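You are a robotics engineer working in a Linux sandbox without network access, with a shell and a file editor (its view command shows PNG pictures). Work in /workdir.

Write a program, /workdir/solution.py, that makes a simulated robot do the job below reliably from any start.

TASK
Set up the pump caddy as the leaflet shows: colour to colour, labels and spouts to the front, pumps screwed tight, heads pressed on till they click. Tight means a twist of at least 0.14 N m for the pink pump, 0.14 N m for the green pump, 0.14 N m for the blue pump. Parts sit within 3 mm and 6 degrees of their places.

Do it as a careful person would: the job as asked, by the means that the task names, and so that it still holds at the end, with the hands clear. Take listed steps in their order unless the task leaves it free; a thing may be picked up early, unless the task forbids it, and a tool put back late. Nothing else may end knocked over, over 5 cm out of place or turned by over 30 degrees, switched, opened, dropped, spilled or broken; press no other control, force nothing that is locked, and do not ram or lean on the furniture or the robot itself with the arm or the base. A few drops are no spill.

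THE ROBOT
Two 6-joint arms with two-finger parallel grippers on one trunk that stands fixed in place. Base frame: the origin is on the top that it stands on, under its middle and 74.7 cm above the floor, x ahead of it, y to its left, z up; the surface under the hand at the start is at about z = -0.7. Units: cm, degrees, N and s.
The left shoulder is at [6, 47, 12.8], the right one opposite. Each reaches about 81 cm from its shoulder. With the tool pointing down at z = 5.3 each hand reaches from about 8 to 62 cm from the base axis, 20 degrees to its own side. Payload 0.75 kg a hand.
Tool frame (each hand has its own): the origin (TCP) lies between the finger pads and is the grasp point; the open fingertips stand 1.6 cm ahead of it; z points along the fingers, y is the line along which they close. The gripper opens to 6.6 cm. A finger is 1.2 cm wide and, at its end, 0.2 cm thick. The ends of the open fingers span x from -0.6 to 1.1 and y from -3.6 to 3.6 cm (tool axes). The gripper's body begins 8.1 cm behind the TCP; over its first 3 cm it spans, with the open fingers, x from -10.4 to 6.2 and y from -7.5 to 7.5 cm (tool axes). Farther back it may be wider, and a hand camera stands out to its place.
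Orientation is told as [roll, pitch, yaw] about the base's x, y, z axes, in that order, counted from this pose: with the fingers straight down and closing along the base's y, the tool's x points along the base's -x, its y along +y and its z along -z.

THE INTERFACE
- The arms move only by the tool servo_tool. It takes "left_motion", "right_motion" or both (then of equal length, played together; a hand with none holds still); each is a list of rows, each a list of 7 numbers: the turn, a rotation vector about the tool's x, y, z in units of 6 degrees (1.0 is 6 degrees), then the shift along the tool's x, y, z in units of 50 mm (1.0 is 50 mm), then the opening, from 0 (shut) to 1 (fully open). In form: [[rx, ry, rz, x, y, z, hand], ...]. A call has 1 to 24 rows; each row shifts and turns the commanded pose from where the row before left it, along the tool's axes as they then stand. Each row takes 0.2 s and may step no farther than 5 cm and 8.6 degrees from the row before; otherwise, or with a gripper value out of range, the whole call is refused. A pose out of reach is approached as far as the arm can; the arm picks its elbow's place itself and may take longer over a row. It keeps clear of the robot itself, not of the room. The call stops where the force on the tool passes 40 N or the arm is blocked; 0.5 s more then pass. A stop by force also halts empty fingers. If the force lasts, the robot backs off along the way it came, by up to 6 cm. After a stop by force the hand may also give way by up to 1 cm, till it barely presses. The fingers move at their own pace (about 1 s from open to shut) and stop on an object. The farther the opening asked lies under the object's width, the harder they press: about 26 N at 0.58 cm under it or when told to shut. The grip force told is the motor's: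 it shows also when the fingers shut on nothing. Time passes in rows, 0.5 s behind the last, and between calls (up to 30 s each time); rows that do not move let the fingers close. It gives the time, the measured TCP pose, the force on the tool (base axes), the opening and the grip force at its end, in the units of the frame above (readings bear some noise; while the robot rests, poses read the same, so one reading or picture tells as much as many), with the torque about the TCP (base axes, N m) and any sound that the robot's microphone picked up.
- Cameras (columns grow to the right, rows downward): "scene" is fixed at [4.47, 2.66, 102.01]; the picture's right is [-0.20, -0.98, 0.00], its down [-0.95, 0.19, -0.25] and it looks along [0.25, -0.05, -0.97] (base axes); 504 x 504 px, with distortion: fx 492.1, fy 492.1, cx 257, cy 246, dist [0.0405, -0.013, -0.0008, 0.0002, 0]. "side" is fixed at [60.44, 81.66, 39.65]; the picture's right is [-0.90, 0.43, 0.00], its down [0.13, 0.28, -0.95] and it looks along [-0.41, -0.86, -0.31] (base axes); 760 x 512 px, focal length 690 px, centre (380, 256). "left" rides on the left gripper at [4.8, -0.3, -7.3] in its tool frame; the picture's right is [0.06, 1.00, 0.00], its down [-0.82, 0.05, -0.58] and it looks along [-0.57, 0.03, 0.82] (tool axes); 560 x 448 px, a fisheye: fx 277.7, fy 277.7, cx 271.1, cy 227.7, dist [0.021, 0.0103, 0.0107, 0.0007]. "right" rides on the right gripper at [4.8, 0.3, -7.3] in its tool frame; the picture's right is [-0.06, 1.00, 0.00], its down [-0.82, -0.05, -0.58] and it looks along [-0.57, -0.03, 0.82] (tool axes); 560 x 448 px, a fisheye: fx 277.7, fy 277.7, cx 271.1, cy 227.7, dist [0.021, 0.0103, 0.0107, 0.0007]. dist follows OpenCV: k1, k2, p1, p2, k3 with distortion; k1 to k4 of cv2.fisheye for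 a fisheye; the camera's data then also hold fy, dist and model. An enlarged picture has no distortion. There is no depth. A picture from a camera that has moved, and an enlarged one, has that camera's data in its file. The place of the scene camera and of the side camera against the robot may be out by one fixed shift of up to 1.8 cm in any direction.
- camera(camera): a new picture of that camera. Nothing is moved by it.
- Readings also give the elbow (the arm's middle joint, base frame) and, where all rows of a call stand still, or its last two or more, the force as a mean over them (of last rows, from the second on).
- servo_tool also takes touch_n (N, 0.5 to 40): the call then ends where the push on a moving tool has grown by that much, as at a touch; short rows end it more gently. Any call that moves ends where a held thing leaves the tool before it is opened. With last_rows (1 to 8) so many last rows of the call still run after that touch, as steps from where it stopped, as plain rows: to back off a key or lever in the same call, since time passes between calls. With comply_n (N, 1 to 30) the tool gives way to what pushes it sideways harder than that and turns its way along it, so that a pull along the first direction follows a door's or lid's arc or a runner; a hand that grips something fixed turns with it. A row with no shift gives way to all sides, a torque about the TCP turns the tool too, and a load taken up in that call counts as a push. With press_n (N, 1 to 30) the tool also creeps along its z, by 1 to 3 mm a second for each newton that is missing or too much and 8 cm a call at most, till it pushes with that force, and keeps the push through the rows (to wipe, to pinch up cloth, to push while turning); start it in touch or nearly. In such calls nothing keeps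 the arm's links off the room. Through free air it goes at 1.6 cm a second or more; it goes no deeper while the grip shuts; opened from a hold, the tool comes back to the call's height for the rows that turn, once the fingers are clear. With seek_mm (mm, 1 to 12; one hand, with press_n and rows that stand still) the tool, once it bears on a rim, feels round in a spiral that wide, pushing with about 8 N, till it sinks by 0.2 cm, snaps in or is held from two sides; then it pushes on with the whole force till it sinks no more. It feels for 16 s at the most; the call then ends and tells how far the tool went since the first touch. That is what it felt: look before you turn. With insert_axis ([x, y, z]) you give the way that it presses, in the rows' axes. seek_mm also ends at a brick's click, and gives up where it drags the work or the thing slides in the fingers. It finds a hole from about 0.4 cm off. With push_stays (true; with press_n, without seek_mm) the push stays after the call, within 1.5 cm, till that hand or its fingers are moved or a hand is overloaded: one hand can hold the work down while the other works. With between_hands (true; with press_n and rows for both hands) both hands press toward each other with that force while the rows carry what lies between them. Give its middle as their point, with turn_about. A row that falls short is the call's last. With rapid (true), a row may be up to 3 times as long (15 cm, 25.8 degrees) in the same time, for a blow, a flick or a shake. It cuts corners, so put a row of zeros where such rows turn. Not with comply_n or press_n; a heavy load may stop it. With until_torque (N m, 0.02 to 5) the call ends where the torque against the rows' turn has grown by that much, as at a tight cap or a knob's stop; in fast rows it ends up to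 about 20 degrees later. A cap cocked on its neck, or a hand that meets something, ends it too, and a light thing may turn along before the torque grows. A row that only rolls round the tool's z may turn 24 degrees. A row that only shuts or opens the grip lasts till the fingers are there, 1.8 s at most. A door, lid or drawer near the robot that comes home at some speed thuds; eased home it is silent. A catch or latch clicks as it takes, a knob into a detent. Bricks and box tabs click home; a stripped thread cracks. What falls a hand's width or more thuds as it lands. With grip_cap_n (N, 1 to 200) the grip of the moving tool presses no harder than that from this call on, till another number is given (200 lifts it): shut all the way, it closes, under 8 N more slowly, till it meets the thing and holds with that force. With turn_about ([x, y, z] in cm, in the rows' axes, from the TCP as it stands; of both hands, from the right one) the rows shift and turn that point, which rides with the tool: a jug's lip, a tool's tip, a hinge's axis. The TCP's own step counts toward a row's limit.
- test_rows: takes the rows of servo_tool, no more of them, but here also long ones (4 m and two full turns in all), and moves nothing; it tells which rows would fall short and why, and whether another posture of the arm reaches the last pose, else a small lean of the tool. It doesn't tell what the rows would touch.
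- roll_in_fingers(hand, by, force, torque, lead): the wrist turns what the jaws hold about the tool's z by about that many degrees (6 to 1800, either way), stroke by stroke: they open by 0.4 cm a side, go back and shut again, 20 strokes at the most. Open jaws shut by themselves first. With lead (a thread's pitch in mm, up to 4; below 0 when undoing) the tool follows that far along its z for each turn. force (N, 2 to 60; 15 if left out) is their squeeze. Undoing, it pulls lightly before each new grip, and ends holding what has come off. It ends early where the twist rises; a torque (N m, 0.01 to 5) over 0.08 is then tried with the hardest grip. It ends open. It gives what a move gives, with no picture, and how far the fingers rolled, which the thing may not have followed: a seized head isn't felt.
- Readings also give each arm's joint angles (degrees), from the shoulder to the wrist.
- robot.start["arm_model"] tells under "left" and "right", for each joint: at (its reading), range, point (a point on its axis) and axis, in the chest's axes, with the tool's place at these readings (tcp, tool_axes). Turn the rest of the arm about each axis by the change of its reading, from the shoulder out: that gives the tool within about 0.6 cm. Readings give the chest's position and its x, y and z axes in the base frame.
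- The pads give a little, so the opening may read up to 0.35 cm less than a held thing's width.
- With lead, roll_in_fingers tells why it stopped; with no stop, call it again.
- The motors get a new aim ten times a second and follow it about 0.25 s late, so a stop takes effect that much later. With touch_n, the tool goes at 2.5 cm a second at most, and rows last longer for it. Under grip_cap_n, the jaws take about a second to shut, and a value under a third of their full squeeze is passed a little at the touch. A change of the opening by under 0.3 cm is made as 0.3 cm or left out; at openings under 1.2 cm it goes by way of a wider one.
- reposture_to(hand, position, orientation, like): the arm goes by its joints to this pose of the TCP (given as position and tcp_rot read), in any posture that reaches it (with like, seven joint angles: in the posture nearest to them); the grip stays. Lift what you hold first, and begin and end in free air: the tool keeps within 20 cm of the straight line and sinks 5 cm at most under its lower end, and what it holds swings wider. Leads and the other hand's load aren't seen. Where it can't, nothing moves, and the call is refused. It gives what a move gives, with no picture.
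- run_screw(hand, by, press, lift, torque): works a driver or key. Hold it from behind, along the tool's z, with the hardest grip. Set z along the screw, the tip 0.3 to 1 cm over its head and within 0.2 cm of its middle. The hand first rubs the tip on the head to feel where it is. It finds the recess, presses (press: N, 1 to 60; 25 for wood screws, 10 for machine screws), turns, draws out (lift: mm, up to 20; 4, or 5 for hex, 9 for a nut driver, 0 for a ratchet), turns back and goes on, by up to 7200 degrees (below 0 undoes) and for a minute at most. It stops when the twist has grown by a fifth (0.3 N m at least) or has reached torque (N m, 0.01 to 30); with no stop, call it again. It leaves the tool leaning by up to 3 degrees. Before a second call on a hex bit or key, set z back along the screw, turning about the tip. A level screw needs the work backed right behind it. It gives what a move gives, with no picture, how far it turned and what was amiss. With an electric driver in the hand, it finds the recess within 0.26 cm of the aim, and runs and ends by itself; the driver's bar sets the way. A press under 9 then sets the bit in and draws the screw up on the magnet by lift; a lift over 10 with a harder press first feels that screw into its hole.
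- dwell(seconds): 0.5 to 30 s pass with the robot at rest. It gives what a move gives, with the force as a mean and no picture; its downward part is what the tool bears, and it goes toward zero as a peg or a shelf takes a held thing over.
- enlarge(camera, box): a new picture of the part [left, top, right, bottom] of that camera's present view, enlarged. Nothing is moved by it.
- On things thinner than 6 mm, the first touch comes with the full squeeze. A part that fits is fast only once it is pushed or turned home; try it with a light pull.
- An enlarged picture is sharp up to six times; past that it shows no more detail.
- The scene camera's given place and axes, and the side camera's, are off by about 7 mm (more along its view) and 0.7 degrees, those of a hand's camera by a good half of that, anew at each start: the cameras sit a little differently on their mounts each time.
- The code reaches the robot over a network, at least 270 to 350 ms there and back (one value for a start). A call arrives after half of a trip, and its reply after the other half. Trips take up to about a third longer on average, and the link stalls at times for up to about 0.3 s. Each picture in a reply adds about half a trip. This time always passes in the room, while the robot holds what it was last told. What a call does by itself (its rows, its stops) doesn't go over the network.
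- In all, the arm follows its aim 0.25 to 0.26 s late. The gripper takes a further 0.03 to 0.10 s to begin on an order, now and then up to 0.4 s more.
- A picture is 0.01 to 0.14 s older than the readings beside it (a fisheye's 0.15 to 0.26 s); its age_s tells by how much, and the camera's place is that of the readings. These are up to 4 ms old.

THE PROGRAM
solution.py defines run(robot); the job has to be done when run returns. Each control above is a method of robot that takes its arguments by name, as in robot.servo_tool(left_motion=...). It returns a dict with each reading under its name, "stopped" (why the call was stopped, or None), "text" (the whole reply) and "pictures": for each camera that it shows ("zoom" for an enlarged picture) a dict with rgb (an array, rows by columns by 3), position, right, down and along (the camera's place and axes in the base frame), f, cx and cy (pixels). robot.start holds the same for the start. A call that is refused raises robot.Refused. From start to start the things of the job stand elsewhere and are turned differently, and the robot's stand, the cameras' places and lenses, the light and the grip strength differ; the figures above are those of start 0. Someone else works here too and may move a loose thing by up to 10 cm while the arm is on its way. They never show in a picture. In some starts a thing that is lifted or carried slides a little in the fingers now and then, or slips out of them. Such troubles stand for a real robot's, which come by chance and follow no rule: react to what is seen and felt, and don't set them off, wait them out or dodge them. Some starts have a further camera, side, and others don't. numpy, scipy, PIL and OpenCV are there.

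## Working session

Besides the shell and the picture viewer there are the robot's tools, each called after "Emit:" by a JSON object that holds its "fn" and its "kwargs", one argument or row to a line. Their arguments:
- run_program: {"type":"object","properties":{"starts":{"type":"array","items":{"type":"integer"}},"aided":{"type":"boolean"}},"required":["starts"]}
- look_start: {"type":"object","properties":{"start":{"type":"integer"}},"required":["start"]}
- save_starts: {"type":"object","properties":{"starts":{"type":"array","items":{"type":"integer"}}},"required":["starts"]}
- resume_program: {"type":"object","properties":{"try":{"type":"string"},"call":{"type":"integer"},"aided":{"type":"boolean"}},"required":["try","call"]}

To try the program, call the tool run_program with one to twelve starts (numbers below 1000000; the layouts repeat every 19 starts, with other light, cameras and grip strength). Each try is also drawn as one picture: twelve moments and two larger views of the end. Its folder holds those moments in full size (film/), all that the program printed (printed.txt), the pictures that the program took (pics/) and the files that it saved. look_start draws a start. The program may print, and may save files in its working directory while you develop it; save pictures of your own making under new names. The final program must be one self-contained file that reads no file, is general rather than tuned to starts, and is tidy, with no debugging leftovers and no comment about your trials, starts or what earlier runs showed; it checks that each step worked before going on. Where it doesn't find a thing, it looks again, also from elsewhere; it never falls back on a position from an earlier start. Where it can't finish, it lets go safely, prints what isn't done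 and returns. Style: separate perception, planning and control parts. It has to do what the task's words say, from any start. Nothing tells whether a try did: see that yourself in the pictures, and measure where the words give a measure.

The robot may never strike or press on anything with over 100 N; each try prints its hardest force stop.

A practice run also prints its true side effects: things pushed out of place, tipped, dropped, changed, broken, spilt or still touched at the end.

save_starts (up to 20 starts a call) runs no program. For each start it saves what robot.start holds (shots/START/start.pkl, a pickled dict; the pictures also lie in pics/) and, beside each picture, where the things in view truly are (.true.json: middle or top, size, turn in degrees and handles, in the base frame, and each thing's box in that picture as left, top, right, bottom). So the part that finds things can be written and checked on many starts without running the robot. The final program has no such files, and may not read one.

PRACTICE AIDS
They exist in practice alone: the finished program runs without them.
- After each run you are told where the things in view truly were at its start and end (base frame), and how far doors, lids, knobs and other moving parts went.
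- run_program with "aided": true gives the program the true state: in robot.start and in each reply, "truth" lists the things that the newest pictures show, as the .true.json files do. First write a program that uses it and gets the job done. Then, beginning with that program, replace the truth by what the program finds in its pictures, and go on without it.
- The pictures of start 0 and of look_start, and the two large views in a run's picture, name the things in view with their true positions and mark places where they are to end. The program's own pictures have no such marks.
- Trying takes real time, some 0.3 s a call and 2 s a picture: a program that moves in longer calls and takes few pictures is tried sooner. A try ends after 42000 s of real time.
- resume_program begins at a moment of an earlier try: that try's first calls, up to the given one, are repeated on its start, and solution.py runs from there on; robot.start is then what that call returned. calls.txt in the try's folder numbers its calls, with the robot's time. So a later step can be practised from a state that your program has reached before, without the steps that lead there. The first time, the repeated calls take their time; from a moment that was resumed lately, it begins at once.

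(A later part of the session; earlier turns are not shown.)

```bash
cd /workdir && wc -l src/*.py dev/*.py && ls runs | tail -20
```

```text
    32 src/00_head.py
   159 src/10_geometry.py
   217 src/20_models.py
   177 src/25_parts.py
   281 src/30_vision.py
   132 src/32_search.py
    84 src/35_calib.py
   242 src/40_sight.py
   226 src/50_planning.py
   189 src/60_control.py
   228 src/70_task.py
    14 dev/an1.py
    21 dev/an2.py
     3 dev/build.py
    25 dev/cam0.py
    12 dev/cl.py
    19 dev/col.py
    26 dev/dv.py
     9 dev/ed.py
    45 dev/exp_calib.py
    18 dev/exp_job.py
    12 dev/exp_park.py
    21 dev/exp_settle.py
    20 dev/exp_shapes.py
    30 dev/exp_sync.py
    37 dev/fr.py
    17 dev/jl.py
    28 dev/kin0.py
    25 dev/kv.py
    32 dev/lib0.py
    33 dev/plan_test.py
    22 dev/rec.py
    48 dev/shapefit.py
    13 dev/sheet.py
    16 dev/t1.py
    26 dev/t10.py
    14 dev/t11.py
     6 dev/t12.py
     6 dev/t13.py
    35 dev/t14.py
     8 dev/t15.py
    35 dev/t16.py
     7 dev/t17.py
    20 dev/t18.py
    10 dev/t19.py
    17 dev/t2.py
    19 dev/t3.py
    22 dev/t4.py
    11 dev/t5.py
    19 dev/t6.py
    14 dev/t7.py
     6 dev/t8.py
    10 dev/t9.py
  2798 total
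006_start2
007_start0
007_start1
007_start10
007_start11
007_start2
007_start3
007_start4
007_start5
007_start6
007_start7
007_start8
007_start9
008_start0
009_start0
009_start4
010_start0
010_start4
011_start11
011_start8
```

```bash
cd /workdir && cat src/00_head.py src/10_geometry.py src/20_models.py src/25_parts.py
```

```text
"""Sets up the pump caddy: drip trough, bottles, pumps and pump heads, in the leaflet's order.

Parts of the program:
  geometry    poses and the arms' kinematics
  models      the shapes of the parts and of the fingers
  perception  pictures, fitting of models to edges, finding the parts, calibration of the arms
  planning    choice of grips, arms and free places
  control     moving an arm precisely in spite of its friction
  task        the steps of the job, each with its check

Lengths are in cm; joint angles are in degrees, other angles in radians unless a name says otherwise.
"""
import collections
import functools
import itertools
import math
import re

import cv2
import numpy as np
from scipy.linalg import block_diag
from scipy.spatial import ConvexHull
from scipy.spatial.distance import cdist
from scipy.spatial.transform import Rotation

COLOURS = ("pink", "green", "blue")
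SIDES = ("left", "right")
DEG = math.pi / 180


class Trouble(Exception):
    """A step did not go as planned."""


# ======================================================================================
# Geometry
# ======================================================================================

X, Y, Z = np.eye(3)
FINGERS_DOWN = np.diag([-1.0, 1.0, -1.0])


def unit(v):
    v = np.asarray(v, float)
    return v / np.maximum(np.linalg.norm(v, axis=-1, keepdims=True), 1e-12)


def rot(vector):
    return cv2.Rodrigues(np.asarray(vector, float).reshape(3, 1))[0]


def rot_vector(matrix):
    return Rotation.from_matrix(matrix).as_rotvec()


def rot_between(start, end):
    """The least turn that takes one direction to another."""
    axis, cosine = np.cross(unit(start), unit(end)), unit(start) @ unit(end)
    return rot((unit(axis) if np.linalg.norm(axis) > 1e-9 else Y) * math.atan2(np.linalg.norm(axis), cosine))


def pose(rotation=None, position=None):
    T = np.eye(4)
    if rotation is not None:
        T[:3, :3] = rotation
    if position is not None:
        T[:3, 3] = position
    return T


def level_pose(x, y, z, yaw=0.0):
    return pose(rot(Z * yaw), [x, y, z])


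def inverse(T):
    return pose(T[:3, :3].T, -T[:3, :3].T @ T[:3, 3])


def apply(T, points):
    return np.asarray(points, float) @ T[:3, :3].T + T[:3, 3]


def shifted(T, shift):
    return pose(T[:3, :3], T[:3, 3] + shift)


def nudged(T, twist):
    """T shifted by twist[:3] and turned about its own origin by twist[3:], both in the outer axes."""
    return pose(rot(twist[3:]) @ T[:3, :3], T[:3, 3] + twist[:3])


def twist_between(start, end):
    return np.r_[end[:3, 3] - start[:3, 3], rot_vector(end[:3, :3] @ start[:3, :3].T)]


def blend(start, end, share):
    return nudged(start, share * twist_between(start, end))


def wrap(angle, period=2 * math.pi):
    return (angle + period / 2) % period - period / 2


def heading(vector):
    return math.atan2(vector[1], vector[0])


def yaw_of(T):
    return heading(T[:3, 0])


def tilt_of(T):
    return math.acos(np.clip(T[2, 2], -1, 1))


def cross_matrix(v):
    return np.array([[0, -v[2], v[1]], [v[2], 0, -v[0]], [-v[1], v[0], 0.0]])


def spread(shift, turn):
    """Covariance of a pose from standard deviations: cm and degrees, each one value or three."""
    return np.diag(np.r_[np.broadcast_to(shift, 3), np.broadcast_to(turn, 3) * DEG] ** 2)


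def carrying(origin, point):
    """The matrix that turns a twist about the origin into the same twist about the point."""
    return np.block([[np.eye(3), -cross_matrix(point - origin)], [np.zeros((3, 3)), np.eye(3)]])


def carried(covariance, origin, point, axes=np.eye(3)):
    """The covariance of a pose at the origin, given in those axes, as it shows at a point that rides with it."""
    M = carrying(origin, point) @ np.kron(np.eye(2), axes)
    return M @ covariance @ M.T


class Kinematics:
    """The six joints of one arm as its motors read them: waist, shoulder, elbow and a ball wrist."""

    JOINTS = [0, 1, 3, 4, 5, 6]

    def __init__(self, start, side):
        model = start["arm_model"][side]
        chest = pose(Rotation.from_matrix(np.array(start["chest axes"]).T).as_matrix(), start["chest position"])
        self.limits = np.array(model["range"])[self.JOINTS]
        self.points = apply(chest, np.array(model["point"])[self.JOINTS])
        self.axes = unit(np.array(model["axis"])[self.JOINTS] @ chest[:3, :3].T)
        self.tool = chest @ pose(Rotation.from_matrix(np.array(model["tool_axes"]).T).as_matrix(), model["tcp"])
        self.tool, self.points, self.axes = self.chain(-np.array(model["at"])[self.JOINTS])  # all joints at zero
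        self.shoulder, elbow, wrist = self.points[[1, 2, 4]]
        self.upper, self.fore = elbow - self.shoulder, wrist - elbow
        self.wrist_in_tool = apply(inverse(self.tool), wrist)

    def chain(self, q):
        """The tool's pose, and a point on each joint's axis and that axis."""
        R, t = np.eye(3), np.zeros(3)
        points, axes = np.empty((6, 3)), np.empty((6, 3))
        for i in range(6):
            points[i], axes[i] = R @ self.points[i] + t, R @ self.axes[i]
            turn = rot(axes[i] * (q[i] * DEG))
            R, t = turn @ R, turn @ (t - points[i]) + points[i]
        return pose(R, t) @ self.tool, points, axes

    def forward(self, q):
        return self.chain(q)[0]

    def jacobian(self, q):
        """The tool's pose and its twist for each degree of each joint."""
        T, points, axes = self.chain(q)
        return T, np.vstack([np.cross(axes, T[:3, 3] - points).T, axes.T]) * DEG

    def solve(self, target):
        """Joint angles for the target, with the elbow up and the wrist bent down; None if it is too far."""
        x, y, z = apply(target, self.wrist_in_tool) - self.shoulder
        upper, fore = np.linalg.norm(self.upper), np.linalg.norm(self.fore)
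        cosine = (x * x + y * y + z * z - upper ** 2 - fore ** 2) / (2 * upper * fore)
        if abs(cosine) > 1:
            return None
        bend, lean = math.acos(cosine), math.atan2(self.upper[0], self.upper[2])
        waist = math.atan2(y, x)
        shoulder = math.atan2(math.hypot(x, y), z) - math.atan2(fore * math.sin(bend), upper + fore * cosine) - lean
        R = rot(-Y * (shoulder + bend + lean)) @ rot(-Z * waist) @ target[:3, :3] @ self.tool[:3, :3].T
        angles = np.array([waist, shoulder, bend + lean, math.atan2(R[1, 2], R[0, 2]),
                           math.acos(np.clip(R[2, 2], -1, 1)), math.atan2(R[2, 1], -R[2, 0])])
        return angles / DEG * np.sign(self.axes[range(6), [2, 1, 1, 2, 1, 2]])

    def refine(self, q, target):
        """The joint angles close to q that give the target exactly."""
        T, J = self.jacobian(q)
        weight = np.r_[[1 / 0.015] * 3, [1 / (0.05 * DEG)] * 3]
        J, miss = J * weight[:, None], twist_between(T, target) * weight
        return q + np.linalg.solve(J.T @ J + np.eye(6) / 0.035 ** 2, J.T @ miss)


# ======================================================================================
# Models
# ======================================================================================
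# The caddy's frame is the world of this program: its origin lies under the caddy's middle on
# the work board, x runs along the row of pockets to the right, y to the back and z up.
# Each part has its origin on its own axis, z up, and its front (label, spout) towards -y.

CADDY_SIZE = np.array([22.44, 12.44, 3.6])
POCKET_PITCH, POCKET_Y, POCKET_WIDTH, POCKET_FLOOR = 7.2, 2.65, 5.04, 0.6
STRIP_Y, STRIP_SIZE = -0.66, (4.4, 0.845)
SLOT_Y, SLOT_SIZE, SLOT_FLOOR = -3.43, (16.23, 4.02), 2.4
TROUGH_SIZE = np.array([16.0, 3.8, 2.0])
BOTTLE_WIDTH, BOTTLE_SHOULDER, BOTTLE_HEIGHT = 4.84, 9.08, 10.5
LABEL_HEIGHT, LABEL_SIZE = 5.75, (3.66, 4.28)
COLLAR_RADIUS, COLLAR_HEIGHT, STEM_TOP, TUBE_LENGTH = 1.585, 1.8, 3.39, 7.8
HEAD_RADIUS, HEAD_HEIGHT, SPOUT_REACH = 1.25, 2.3, 4.22
COLLAR_SEAT, HEAD_SEAT = 9.3, 2.3  # heights of a collar on its bottle and of a head on its collar
RACK_LENGTH, RACK_HEIGHT = 20.5, 8.45
BOARD_FRONT, BOARD_THICKNESS, LEAFLET_FOOT = -11.0, 0.9, 23.2
FULL_OPENING, FINGERTIP = 6.6, 1.6

_AROUND = np.arange(16) * math.pi / 8
SUPPORT_DIRECTIONS = np.vstack(
    [np.c_[np.cos(_AROUND) * math.cos(e), np.sin(_AROUND) * math.cos(e), np.full(16, math.sin(e))]
     for e in (-math.pi / 4, 0, math.pi / 4)] + [Z, -Z])


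class Solid:
    """A convex piece of a shape. `edge` tells how its outline looks; None if it only hides things."""

    way = 1

    def __init__(self, vertices, edge=None, weight=1.0):
        self.vertices, self.edge, self.weight = np.asarray(vertices, float), edge, weight
        self.middle = self.vertices.mean(0)
        self.radius = np.linalg.norm(self.vertices - self.middle, axis=1).max()
        few = len(self.vertices) <= 24
        self.normals = np.unique(ConvexHull(self.vertices).equations[:, :3].round(6), axis=0) if few \
            else SUPPORT_DIRECTIONS
        self.offsets = (self.vertices @ self.normals.T).max(0)

    def crossing(self, eye, rays, margin):
        """Where lines from the eye enter and leave the solid grown by margin, in lengths of their rays."""
        rate = rays @ self.normals.T
        with np.errstate(divide="ignore", invalid="ignore"):
            t = (self.offsets + margin - self.normals @ eye) / np.where(rate == 0, 1e-12, rate)
        return np.where(rate < 0, t, -np.inf).max(1), np.where(rate >= 0, t, np.inf).min(1)

    def distance(self, points):
        """How far points lie outside the solid at the least; negative inside."""
        return (points @ self.normals.T - self.offsets).max(-1)

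    def skin(self, spacing):
        """Points all over the surface, about `spacing` apart."""
        points = [self.vertices]
        for a, b, c in self.vertices[ConvexHull(self.vertices).simplices]:
            n = math.ceil(2 * max(np.linalg.norm(b - a), np.linalg.norm(c - a), np.linalg.norm(c - b)) / spacing)
            i, j = np.nonzero(np.add.outer(np.arange(n + 1), np.arange(n + 1)) <= n)
            points.append(a + np.outer(i / n, b - a) + np.outer(j / n, c - a))
        points = np.vstack(points)
        return points[np.unique(np.round(points / spacing), axis=0, return_index=True)[1]]

    def outline(self, eye):
        """The closed line on the solid that the eye sees as its outline."""
        along = unit(self.middle - eye)
        right = unit(np.cross(along, X if abs(along[0]) < 0.9 else Y))
        rays = self.vertices - eye
        flat = np.c_[rays @ right, rays @ np.cross(along, right)] / np.maximum(rays @ along, 1e-3)[:, None]
        return self.vertices[cv2.convexHull(flat.astype(np.float32), returnPoints=False)[:, 0]]


class Mark:
    """A closed flat line on a shape's surface that shows as an edge. With `way` -1 the look is that of its outside."""

    def __init__(self, points, normal, edge, weight=1.0, way=1):
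        self.points, self.normal = np.asarray(points, float), np.asarray(normal, float)
        self.edge, self.weight, self.way = edge, weight, way
        self.middle = self.points.mean(0)


class Shape:
    def __init__(self, solids, marks=()):
        self.solids, self.marks = list(solids), list(marks)
        self.vertices = np.vstack([s.vertices for s in self.solids])

    def skin(self):
        return np.vstack([s.skin(0.9) for s in self.solids])


def ring(radius, z, count=40):
    a = np.arange(count) * 2 * math.pi / count
    return np.c_[radius * np.cos(a), radius * np.sin(a), np.full(count, z)]


def lathe(*profile):
    return np.vstack([ring(radius, z) for radius, z in profile])


def oblong(x, y, z, width, depth, radius=0.0):
    a = np.linspace(0, math.pi / 2, 6 if radius else 1)
    return np.vstack([
        np.c_[x + sx * (width / 2 - radius) + radius * np.cos(a + k * math.pi / 2),
              y + sy * (depth / 2 - radius) + radius * np.sin(a + k * math.pi / 2), np.full(len(a), z)]
        for k, (sx, sy) in enumerate(((1, 1), (-1, 1), (-1, -1), (1, -1)))])


def block(low, high, corner=0.0, top=0.0, foot=0.0):
    """A box with rounded upright corners and rounded top and foot edges."""
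    (x, y), (width, depth) = (np.add(low, high) / 2)[:2], np.subtract(high, low)[:2]
    layers = []
    for z, radius, way in ((low[2], foot, 1), (high[2], top, -1)):
        for a in np.linspace(0, math.pi / 2, 5 if radius else 1):
            inset = radius * (1 - math.cos(a))
            layers.append(oblong(x, y, z + way * radius * (1 - math.sin(a)), width - 2 * inset, depth - 2 * inset,
                                 max(corner - inset, 0.01) if corner else 0.0))
    return np.vstack(layers)


def upright_oblong(x, y, z, width, height):
    return np.array([[x + sx * width / 2, y, z + sz * height / 2] for sx, sz in ((1, 1), (-1, 1), (-1, -1), (1, -1))])


def caddy_shape(order):
    """The caddy with its pockets' colours in this order from left to right."""
    half, top = CADDY_SIZE / 2, CADDY_SIZE[2]
    marks = [Mark(oblong(0, SLOT_Y, top, *SLOT_SIZE, 0.44), Z, "dark")]
    for colour, x in zip(order, (-POCKET_PITCH, 0, POCKET_PITCH)):
        marks += [Mark(oblong(x, STRIP_Y, top + 0.03, *STRIP_SIZE), Z, colour),
                  Mark(oblong(x, POCKET_Y, top, POCKET_WIDTH, POCKET_WIDTH, 0.44), Z, "dark")]
    body = block([-half[0], 0.04 - half[1], 0], [half[0], 0.04 + half[1], top], 0.45, 0.31, 0.2)
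    return Shape([Solid(body, "light", 0.3)], marks)


def bottle_shape(colour, labelled=False):
    half = BOTTLE_WIDTH / 2
    label = Mark(upright_oblong(0, -half - 0.02, LABEL_HEIGHT, *LABEL_SIZE), -Y, colour, way=-1)
    return Shape([Solid(block([-half, -half, 0], [half, half, BOTTLE_SHOULDER], 0.6, 0.55, 0.5), colour),
                  Solid(lathe((1.16, BOTTLE_SHOULDER), (1.16, 10.2), (1.1, BOTTLE_HEIGHT)), colour)],
                 [Mark(ring(0.875, BOTTLE_HEIGHT), Z, "dark")] + ([label] if labelled else []))


def pump_shape(colour):
    """The origin lies on the collar's lower rim."""
    collar = lathe((COLLAR_RADIUS, 0), (COLLAR_RADIUS, COLLAR_HEIGHT - 0.2), (COLLAR_RADIUS - 0.2, COLLAR_HEIGHT))
    return Shape([Solid(collar, colour),
                  Solid(lathe((0.4, COLLAR_HEIGHT), (0.4, STEM_TOP - 0.1), (0.3, STEM_TOP)), "any"),
                  Solid(lathe((0.25, 0), (0.25, -TUBE_LENGTH)), "any"),
                  Solid(lathe((0.6, 0), (0.6, -1.6), (0.25, -2.2)))])


def head_shape(colour):
    disc = lathe((0.94, 1.04), (HEAD_RADIUS, 1.6), (HEAD_RADIUS, 2.07), (1.05, HEAD_HEIGHT))
    return Shape([Solid(disc, colour), Solid(lathe((0.94, 0), (0.94, 1.04)), colour),
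                  Solid(block([-0.42, -SPOUT_REACH, 1.33], [0.42, 0, 2.15], 0.27, 0.27, 0.27), colour)])


def trough_shape():
    half = TROUGH_SIZE / 2
    return Shape([Solid(block([-half[0], -half[1], 0], [half[0], half[1], TROUGH_SIZE[2]], 0.35))],
                 [Mark(oblong(0, 0, TROUGH_SIZE[2], TROUGH_SIZE[0] - 0.07, TROUGH_SIZE[1] - 0.07, 0.34), Z, "grey")])


def box_corners(xs, ys, zs):
    return np.array(list(itertools.product(xs, ys, zs)), float)


def box_shape(*boxes):
    return Shape([Solid(box_corners(*box)) for box in boxes])


def leaflet_shape():
    return Shape([Solid([[x, y, z] for x in (-27, 15) for y, z in ((LEAFLET_FOOT, 0), (42.5, 0), (42.5, 26.5))])])


def rack_shape():
    """The pumps' rack: a bench along its frame's y."""
    across, end = (-2.05, 2.05), RACK_LENGTH / 2
    return box_shape((across, (-end, end), (RACK_HEIGHT - 0.85, RACK_HEIGHT)),
                     *[(across, (way * end, way * (end - 0.87)), (0, RACK_HEIGHT)) for way in (-1, 1)])


WORK_TOP = box_shape(((-90, 90), (-60, 60), (-9, -BOARD_THICKNESS)), ((-90, 30), (BOARD_FRONT, 43), (-9, 0)))
NEXT_STATION = box_shape(((-85, -37), (14.5, 45), (0, 8.5)), ((-85, -54), (8, 45), (0, 12)), ((-85, -34), (26, 45), (0, 27)))
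ROBOT_STANDS = box_shape(((-6.5, 6.5), (-6.5, 6.5), (-2, 6)), ((-4, 4), (-4, 4), (0, 90)),
                         *[box for y in (-47, 47) for box in (((-20, 20), (y - 13, y + 13), (-2, 2)),
                                                              ((-12, 13), (y - 7, y + 7), (0, 16)))])

# The hand's body in the tool's frame: the fingers' rail, the two cameras and the wrist.
HAND_BODY = box_shape(((-3, 3), (-7.5, 7.5), (-11.1, -7.5)), ((-10.4, -3), (-2.6, 2.6), (-15, -8.6)),
                      ((3, 6.2), (-1.5, 1.5), (-10, -7.0)), ((-3, 3), (-3.5, 3.5), (-22, -11.1)))

# One finger in the tool's frame, with its pad at y = 0: a wedge on a wider knuckle.
FINGER_WEDGE = np.vstack([box_corners((-0.154, 0.752), (0.012, 0.256), (FINGERTIP,)),
                          box_corners((-1.689, 1.666), (0.411, 2.271), (-3.0,))])
FINGER_KNUCKLE = np.vstack([box_corners((-1.75, 1.65), (0.42, 2.3), (-3.0,)),
                            box_corners((-2.5, 2.4), (0.6, 3.6), (-4.8, -7.5))])


@functools.lru_cache(maxsize=None)
def fingers_shape(opening):
    """Both fingers in the tool's frame."""
    return Shape([Solid((piece + [0, opening / 2, 0]) * [1, way, 1], edge)
                  for piece, edge in ((FINGER_WEDGE, "dark"), (FINGER_KNUCKLE, None)) for way in (1, -1)])


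class Thing:
    """A shape at a pose. `spread` is the covariance of that pose; None if the pose is taken as known."""

    def __init__(self, name, shape, place, spread=None, seen=True):
        self.name, self.shape, self.pose, self.spread = name, shape, place, spread
        self.seen = seen  # False: it hides other things, but its own edges are not used

    def at(self, place=None, spread=None, seen=True):
        return Thing(self.name, self.shape, self.pose if place is None else place, spread, seen)


class Grip:
    """A way to hold a part: `tool` is the tool's pose in the part's frame."""

    def __init__(self, point, closing_deg, lean_deg, pad, width, cost=0.0):
        """The pad point (in the tool's frame) lies on the part's point; the fingers lean about their closing line."""
        closing = rot(Z * closing_deg * DEG) @ Y
        along = rot(closing * lean_deg * DEG) @ -Z
        R = np.c_[np.cross(closing, along), closing, along]
        self.tool, self.point = pose(R, point - R @ pad), np.asarray(point, float)
        self.lean, self.width = lean_deg, width
        self.cost = cost + (lean_deg / 35) ** 2 * (1.0 if lean_deg < 0 else 1.5)


class Part(Thing):
    """One of the things to be put together. `pose` is None until it has been found."""

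    kind = None
    FULL_TURN = 2 * math.pi
    period = FULL_TURN  # turned about its own axis by this, its outline is the same; 0 if round
    turns = (0.0,)  # turns about its own axis that make no difference to the job
    ups = (Z,)  # which of its own directions may point up when it lies loose
    spare = 1.6  # how much wider than the part the fingers open to take it
    depth = 0.0  # how far it must be lifted to come clear of its seat
    approach = 5.0  # the straight stretch along the fingers before a grip and after letting go
    grips = ()

    def __init__(self, colour, shape, seat, host):
        super().__init__(f"{colour} {self.kind}" if colour else self.kind, shape, None)
        self.colour = colour
        self.own_seat, self.host = seat, host  # its place in the frame of the thing that takes it
        self.seated = False
        self.body = [s for s in shape.solids if s.edge == colour or not colour]
        corners = np.vstack([s.vertices for s in self.body])
        self.middle = (corners.min(0) + corners.max(0)) / 2

    @property
    def seat(self):
        return self.host.pose @ self.own_seat

    @property
    def upright(self):
        return tilt_of(self.pose) < 25 * DEG

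    def resting(self, up, yaw, x, y, ground):
        """The pose in which it rests on the ground with its middle over (x, y)."""
        R = rot(Z * yaw) @ rot_between(up, Z)
        middle = R @ self.middle
        return pose(R, [x - middle[0], y - middle[1], ground - (self.shape.vertices @ R[2]).min()])

    @property
    def ready_to_seat(self):
        return True

    def rests(self):
        """Which of its own directions may point up when it is put down on the way, the preferred one first."""
        return [Z] if self.upright else [Z, self.pose[2, :3]]

    def lift(self, place):
        """How far it is to be drawn straight up from this pose."""
        return 2.0 + (self.depth if np.linalg.norm(place[:2, 3] - self.seat[:2, 3]) < 1.0 else 0.0)


class Trough(Part):
    kind, period, turns, depth = "trough", math.pi, (0.0, math.pi), CADDY_SIZE[2] - SLOT_FLOOR
    grips = [Grip([x, 0, TROUGH_SIZE[2]], 0, lean, [0.3, 0, 1.0], TROUGH_SIZE[1], abs(x + 2.5) / 5)
             for x in (-2.5, 0.0, 2.5) for lean in (0, -15, -30, -45, 15, 30)]

    def __init__(self, caddy):
        super().__init__(None, trough_shape(), level_pose(0, SLOT_Y, SLOT_FLOOR), caddy)


class Bottle(Part):
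    kind, period, ups, depth, approach = "bottle", math.pi / 2, (Z, Y), CADDY_SIZE[2] - POCKET_FLOOR, 6.5
    grips = [Grip([0, 0, z], closing, lean, [0.2, 0, 0.6], BOTTLE_WIDTH, cost)
             for z, cost, leans in ((7.4, 0.0, (0, -15, -30, -45, 15, 30)), (6.0, 0.5, (-45, -60, -75, 45, 60)), (5.0, 0.0, (-90, 90)))
             for closing in (0, 90, 180, 270) for lean in leans]

    def __init__(self, colour, caddy, x):
        super().__init__(colour, bottle_shape(colour), level_pose(x, POCKET_Y, POCKET_FLOOR), caddy)
        self.forget_label()

    @property
    def ready_to_seat(self):
        return self.label_known

    def forget_label(self):
        self.label_known, self.shape = False, bottle_shape(self.colour)
        self.sides = np.zeros(4)  # for each side, from the front round to the right: above 0 a label, below 0 plain

    def note_sides(self, verdicts):
        """Takes in what a picture showed of its sides, and turns the pose's front to the label once that is sure."""
        if self.label_known:
            return
        self.sides = self.sides + verdicts
        order = np.argsort(-self.sides)
        if self.sides[order[0]] > max(0, self.sides[order[1]]) or self.sides[order[0]] == 0 > self.sides[order[1]]:
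            self.pose = self.pose @ pose(rot(Z * order[0] * math.pi / 2))
            self.label_known, self.shape = True, bottle_shape(self.colour, labelled=True)


class Pump(Part):
    kind, period, turns, ups = "pump", 0.0, np.arange(24) * 15 * DEG, (Z, unit([0, 1, 0.17]))
    depth = TUBE_LENGTH + BOTTLE_HEIGHT - COLLAR_SEAT
    grips = [Grip([0, 0, 0.85], 0, lean, [0.0 if lean == 0 else 0.25, 0, 1.0], 2 * COLLAR_RADIUS)
             for lean in (0, -15, -30, -45, -60, 15, 30, 45)]

    def __init__(self, colour, bottle):
        super().__init__(colour, pump_shape(colour), level_pose(0, 0, COLLAR_SEAT), bottle)

    def resting(self, up, yaw, x, y, ground):
        """Upright, it hangs in the rack."""
        return level_pose(x, y, RACK_HEIGHT, yaw) if up[2] == 1 else super().resting(up, yaw, x, y, ground)

    def rests(self):
        return [] if self.upright else [self.pose[2, :3]]

    def lift(self, place):
        return TUBE_LENGTH + 1.5 if tilt_of(place) < 25 * DEG else 2.0


class Head(Part):
    kind, ups, depth, spare, approach = "head", (Z,), STEM_TOP - HEAD_SEAT, 1.2, 4.5
    grips = [Grip([0, 0, 1.75], side + off, lean, [0.2, 0, 0.8], 2 * HEAD_RADIUS, (off / 40) ** 2)
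             for side in (90, 270) for off in (0, -18, 18, -35, 35) for lean in (0, -15, -30, -45, 15, 30, 45)]

    def __init__(self, colour, pump):
        super().__init__(colour, head_shape(colour), level_pose(0, 0, HEAD_SEAT), pump)

    @property
    def seat(self):
        """The spout points to the caddy's front, however the pump is turned."""
        return pose(position=apply(self.host.pose, self.own_seat[:3, 3]))


def ground_level(x, y):
    """The height of the surface on which a loose thing rests."""
    if abs(x) < CADDY_SIZE[0] / 2 and abs(y) < CADDY_SIZE[1] / 2:
        return CADDY_SIZE[2]
    return 0.0 if y > BOARD_FRONT else -BOARD_THICKNESS


def in_work_area(x, y):
    return abs(x) < 52 and -34 < y < LEAFLET_FOOT


class World:
    """What is known about the work place. `base` is the pose of the robot's base frame in it."""

    def __init__(self, order, base):
        self.base = base
        self.caddy = Thing("caddy", caddy_shape(order), np.eye(4))
        self.leaflet = Thing("leaflet", leaflet_shape(), np.eye(4))
        self.rack = None
        self.trough = Trough(self.caddy)
        self.bottles = [Bottle(colour, self.caddy, k * POCKET_PITCH) for colour, k in zip(order, (-1, 0, 1))]
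        self.pumps = [Pump(bottle.colour, bottle) for bottle in self.bottles]
        self.heads = [Head(pump.colour, pump) for pump in self.pumps]
        self.parts = [self.trough, *self.bottles, *self.pumps, *self.heads]

    def add_rack(self):
        """The rack stands under the pumps that hang in it."""
        points = np.array([p.pose[:2, 3] for p in self.pumps if p.pose is not None and p.upright and not p.seated])
        if len(points) > 1:
            a, b = max(itertools.combinations(points, 2), key=lambda ends: np.linalg.norm(ends[0] - ends[1]))
            place = level_pose(*(a + b) / 2, 0, heading(b - a) - math.pi / 2)
            self.rack = Thing("rack", rack_shape(), place)

    def things(self, *without):
        """The things on the work top whose poses are known."""
        return [t for t in (self.caddy, self.leaflet, self.rack, *self.parts)
                if t is not None and t.pose is not None and t not in without]

    def obstacles(self, *without):
        fixtures = (("top", WORK_TOP, np.eye(4)), ("next", NEXT_STATION, np.eye(4)), ("stands", ROBOT_STANDS, self.base))
        return self.things(*without) + [Thing(*fixture) for fixture in fixtures]
```

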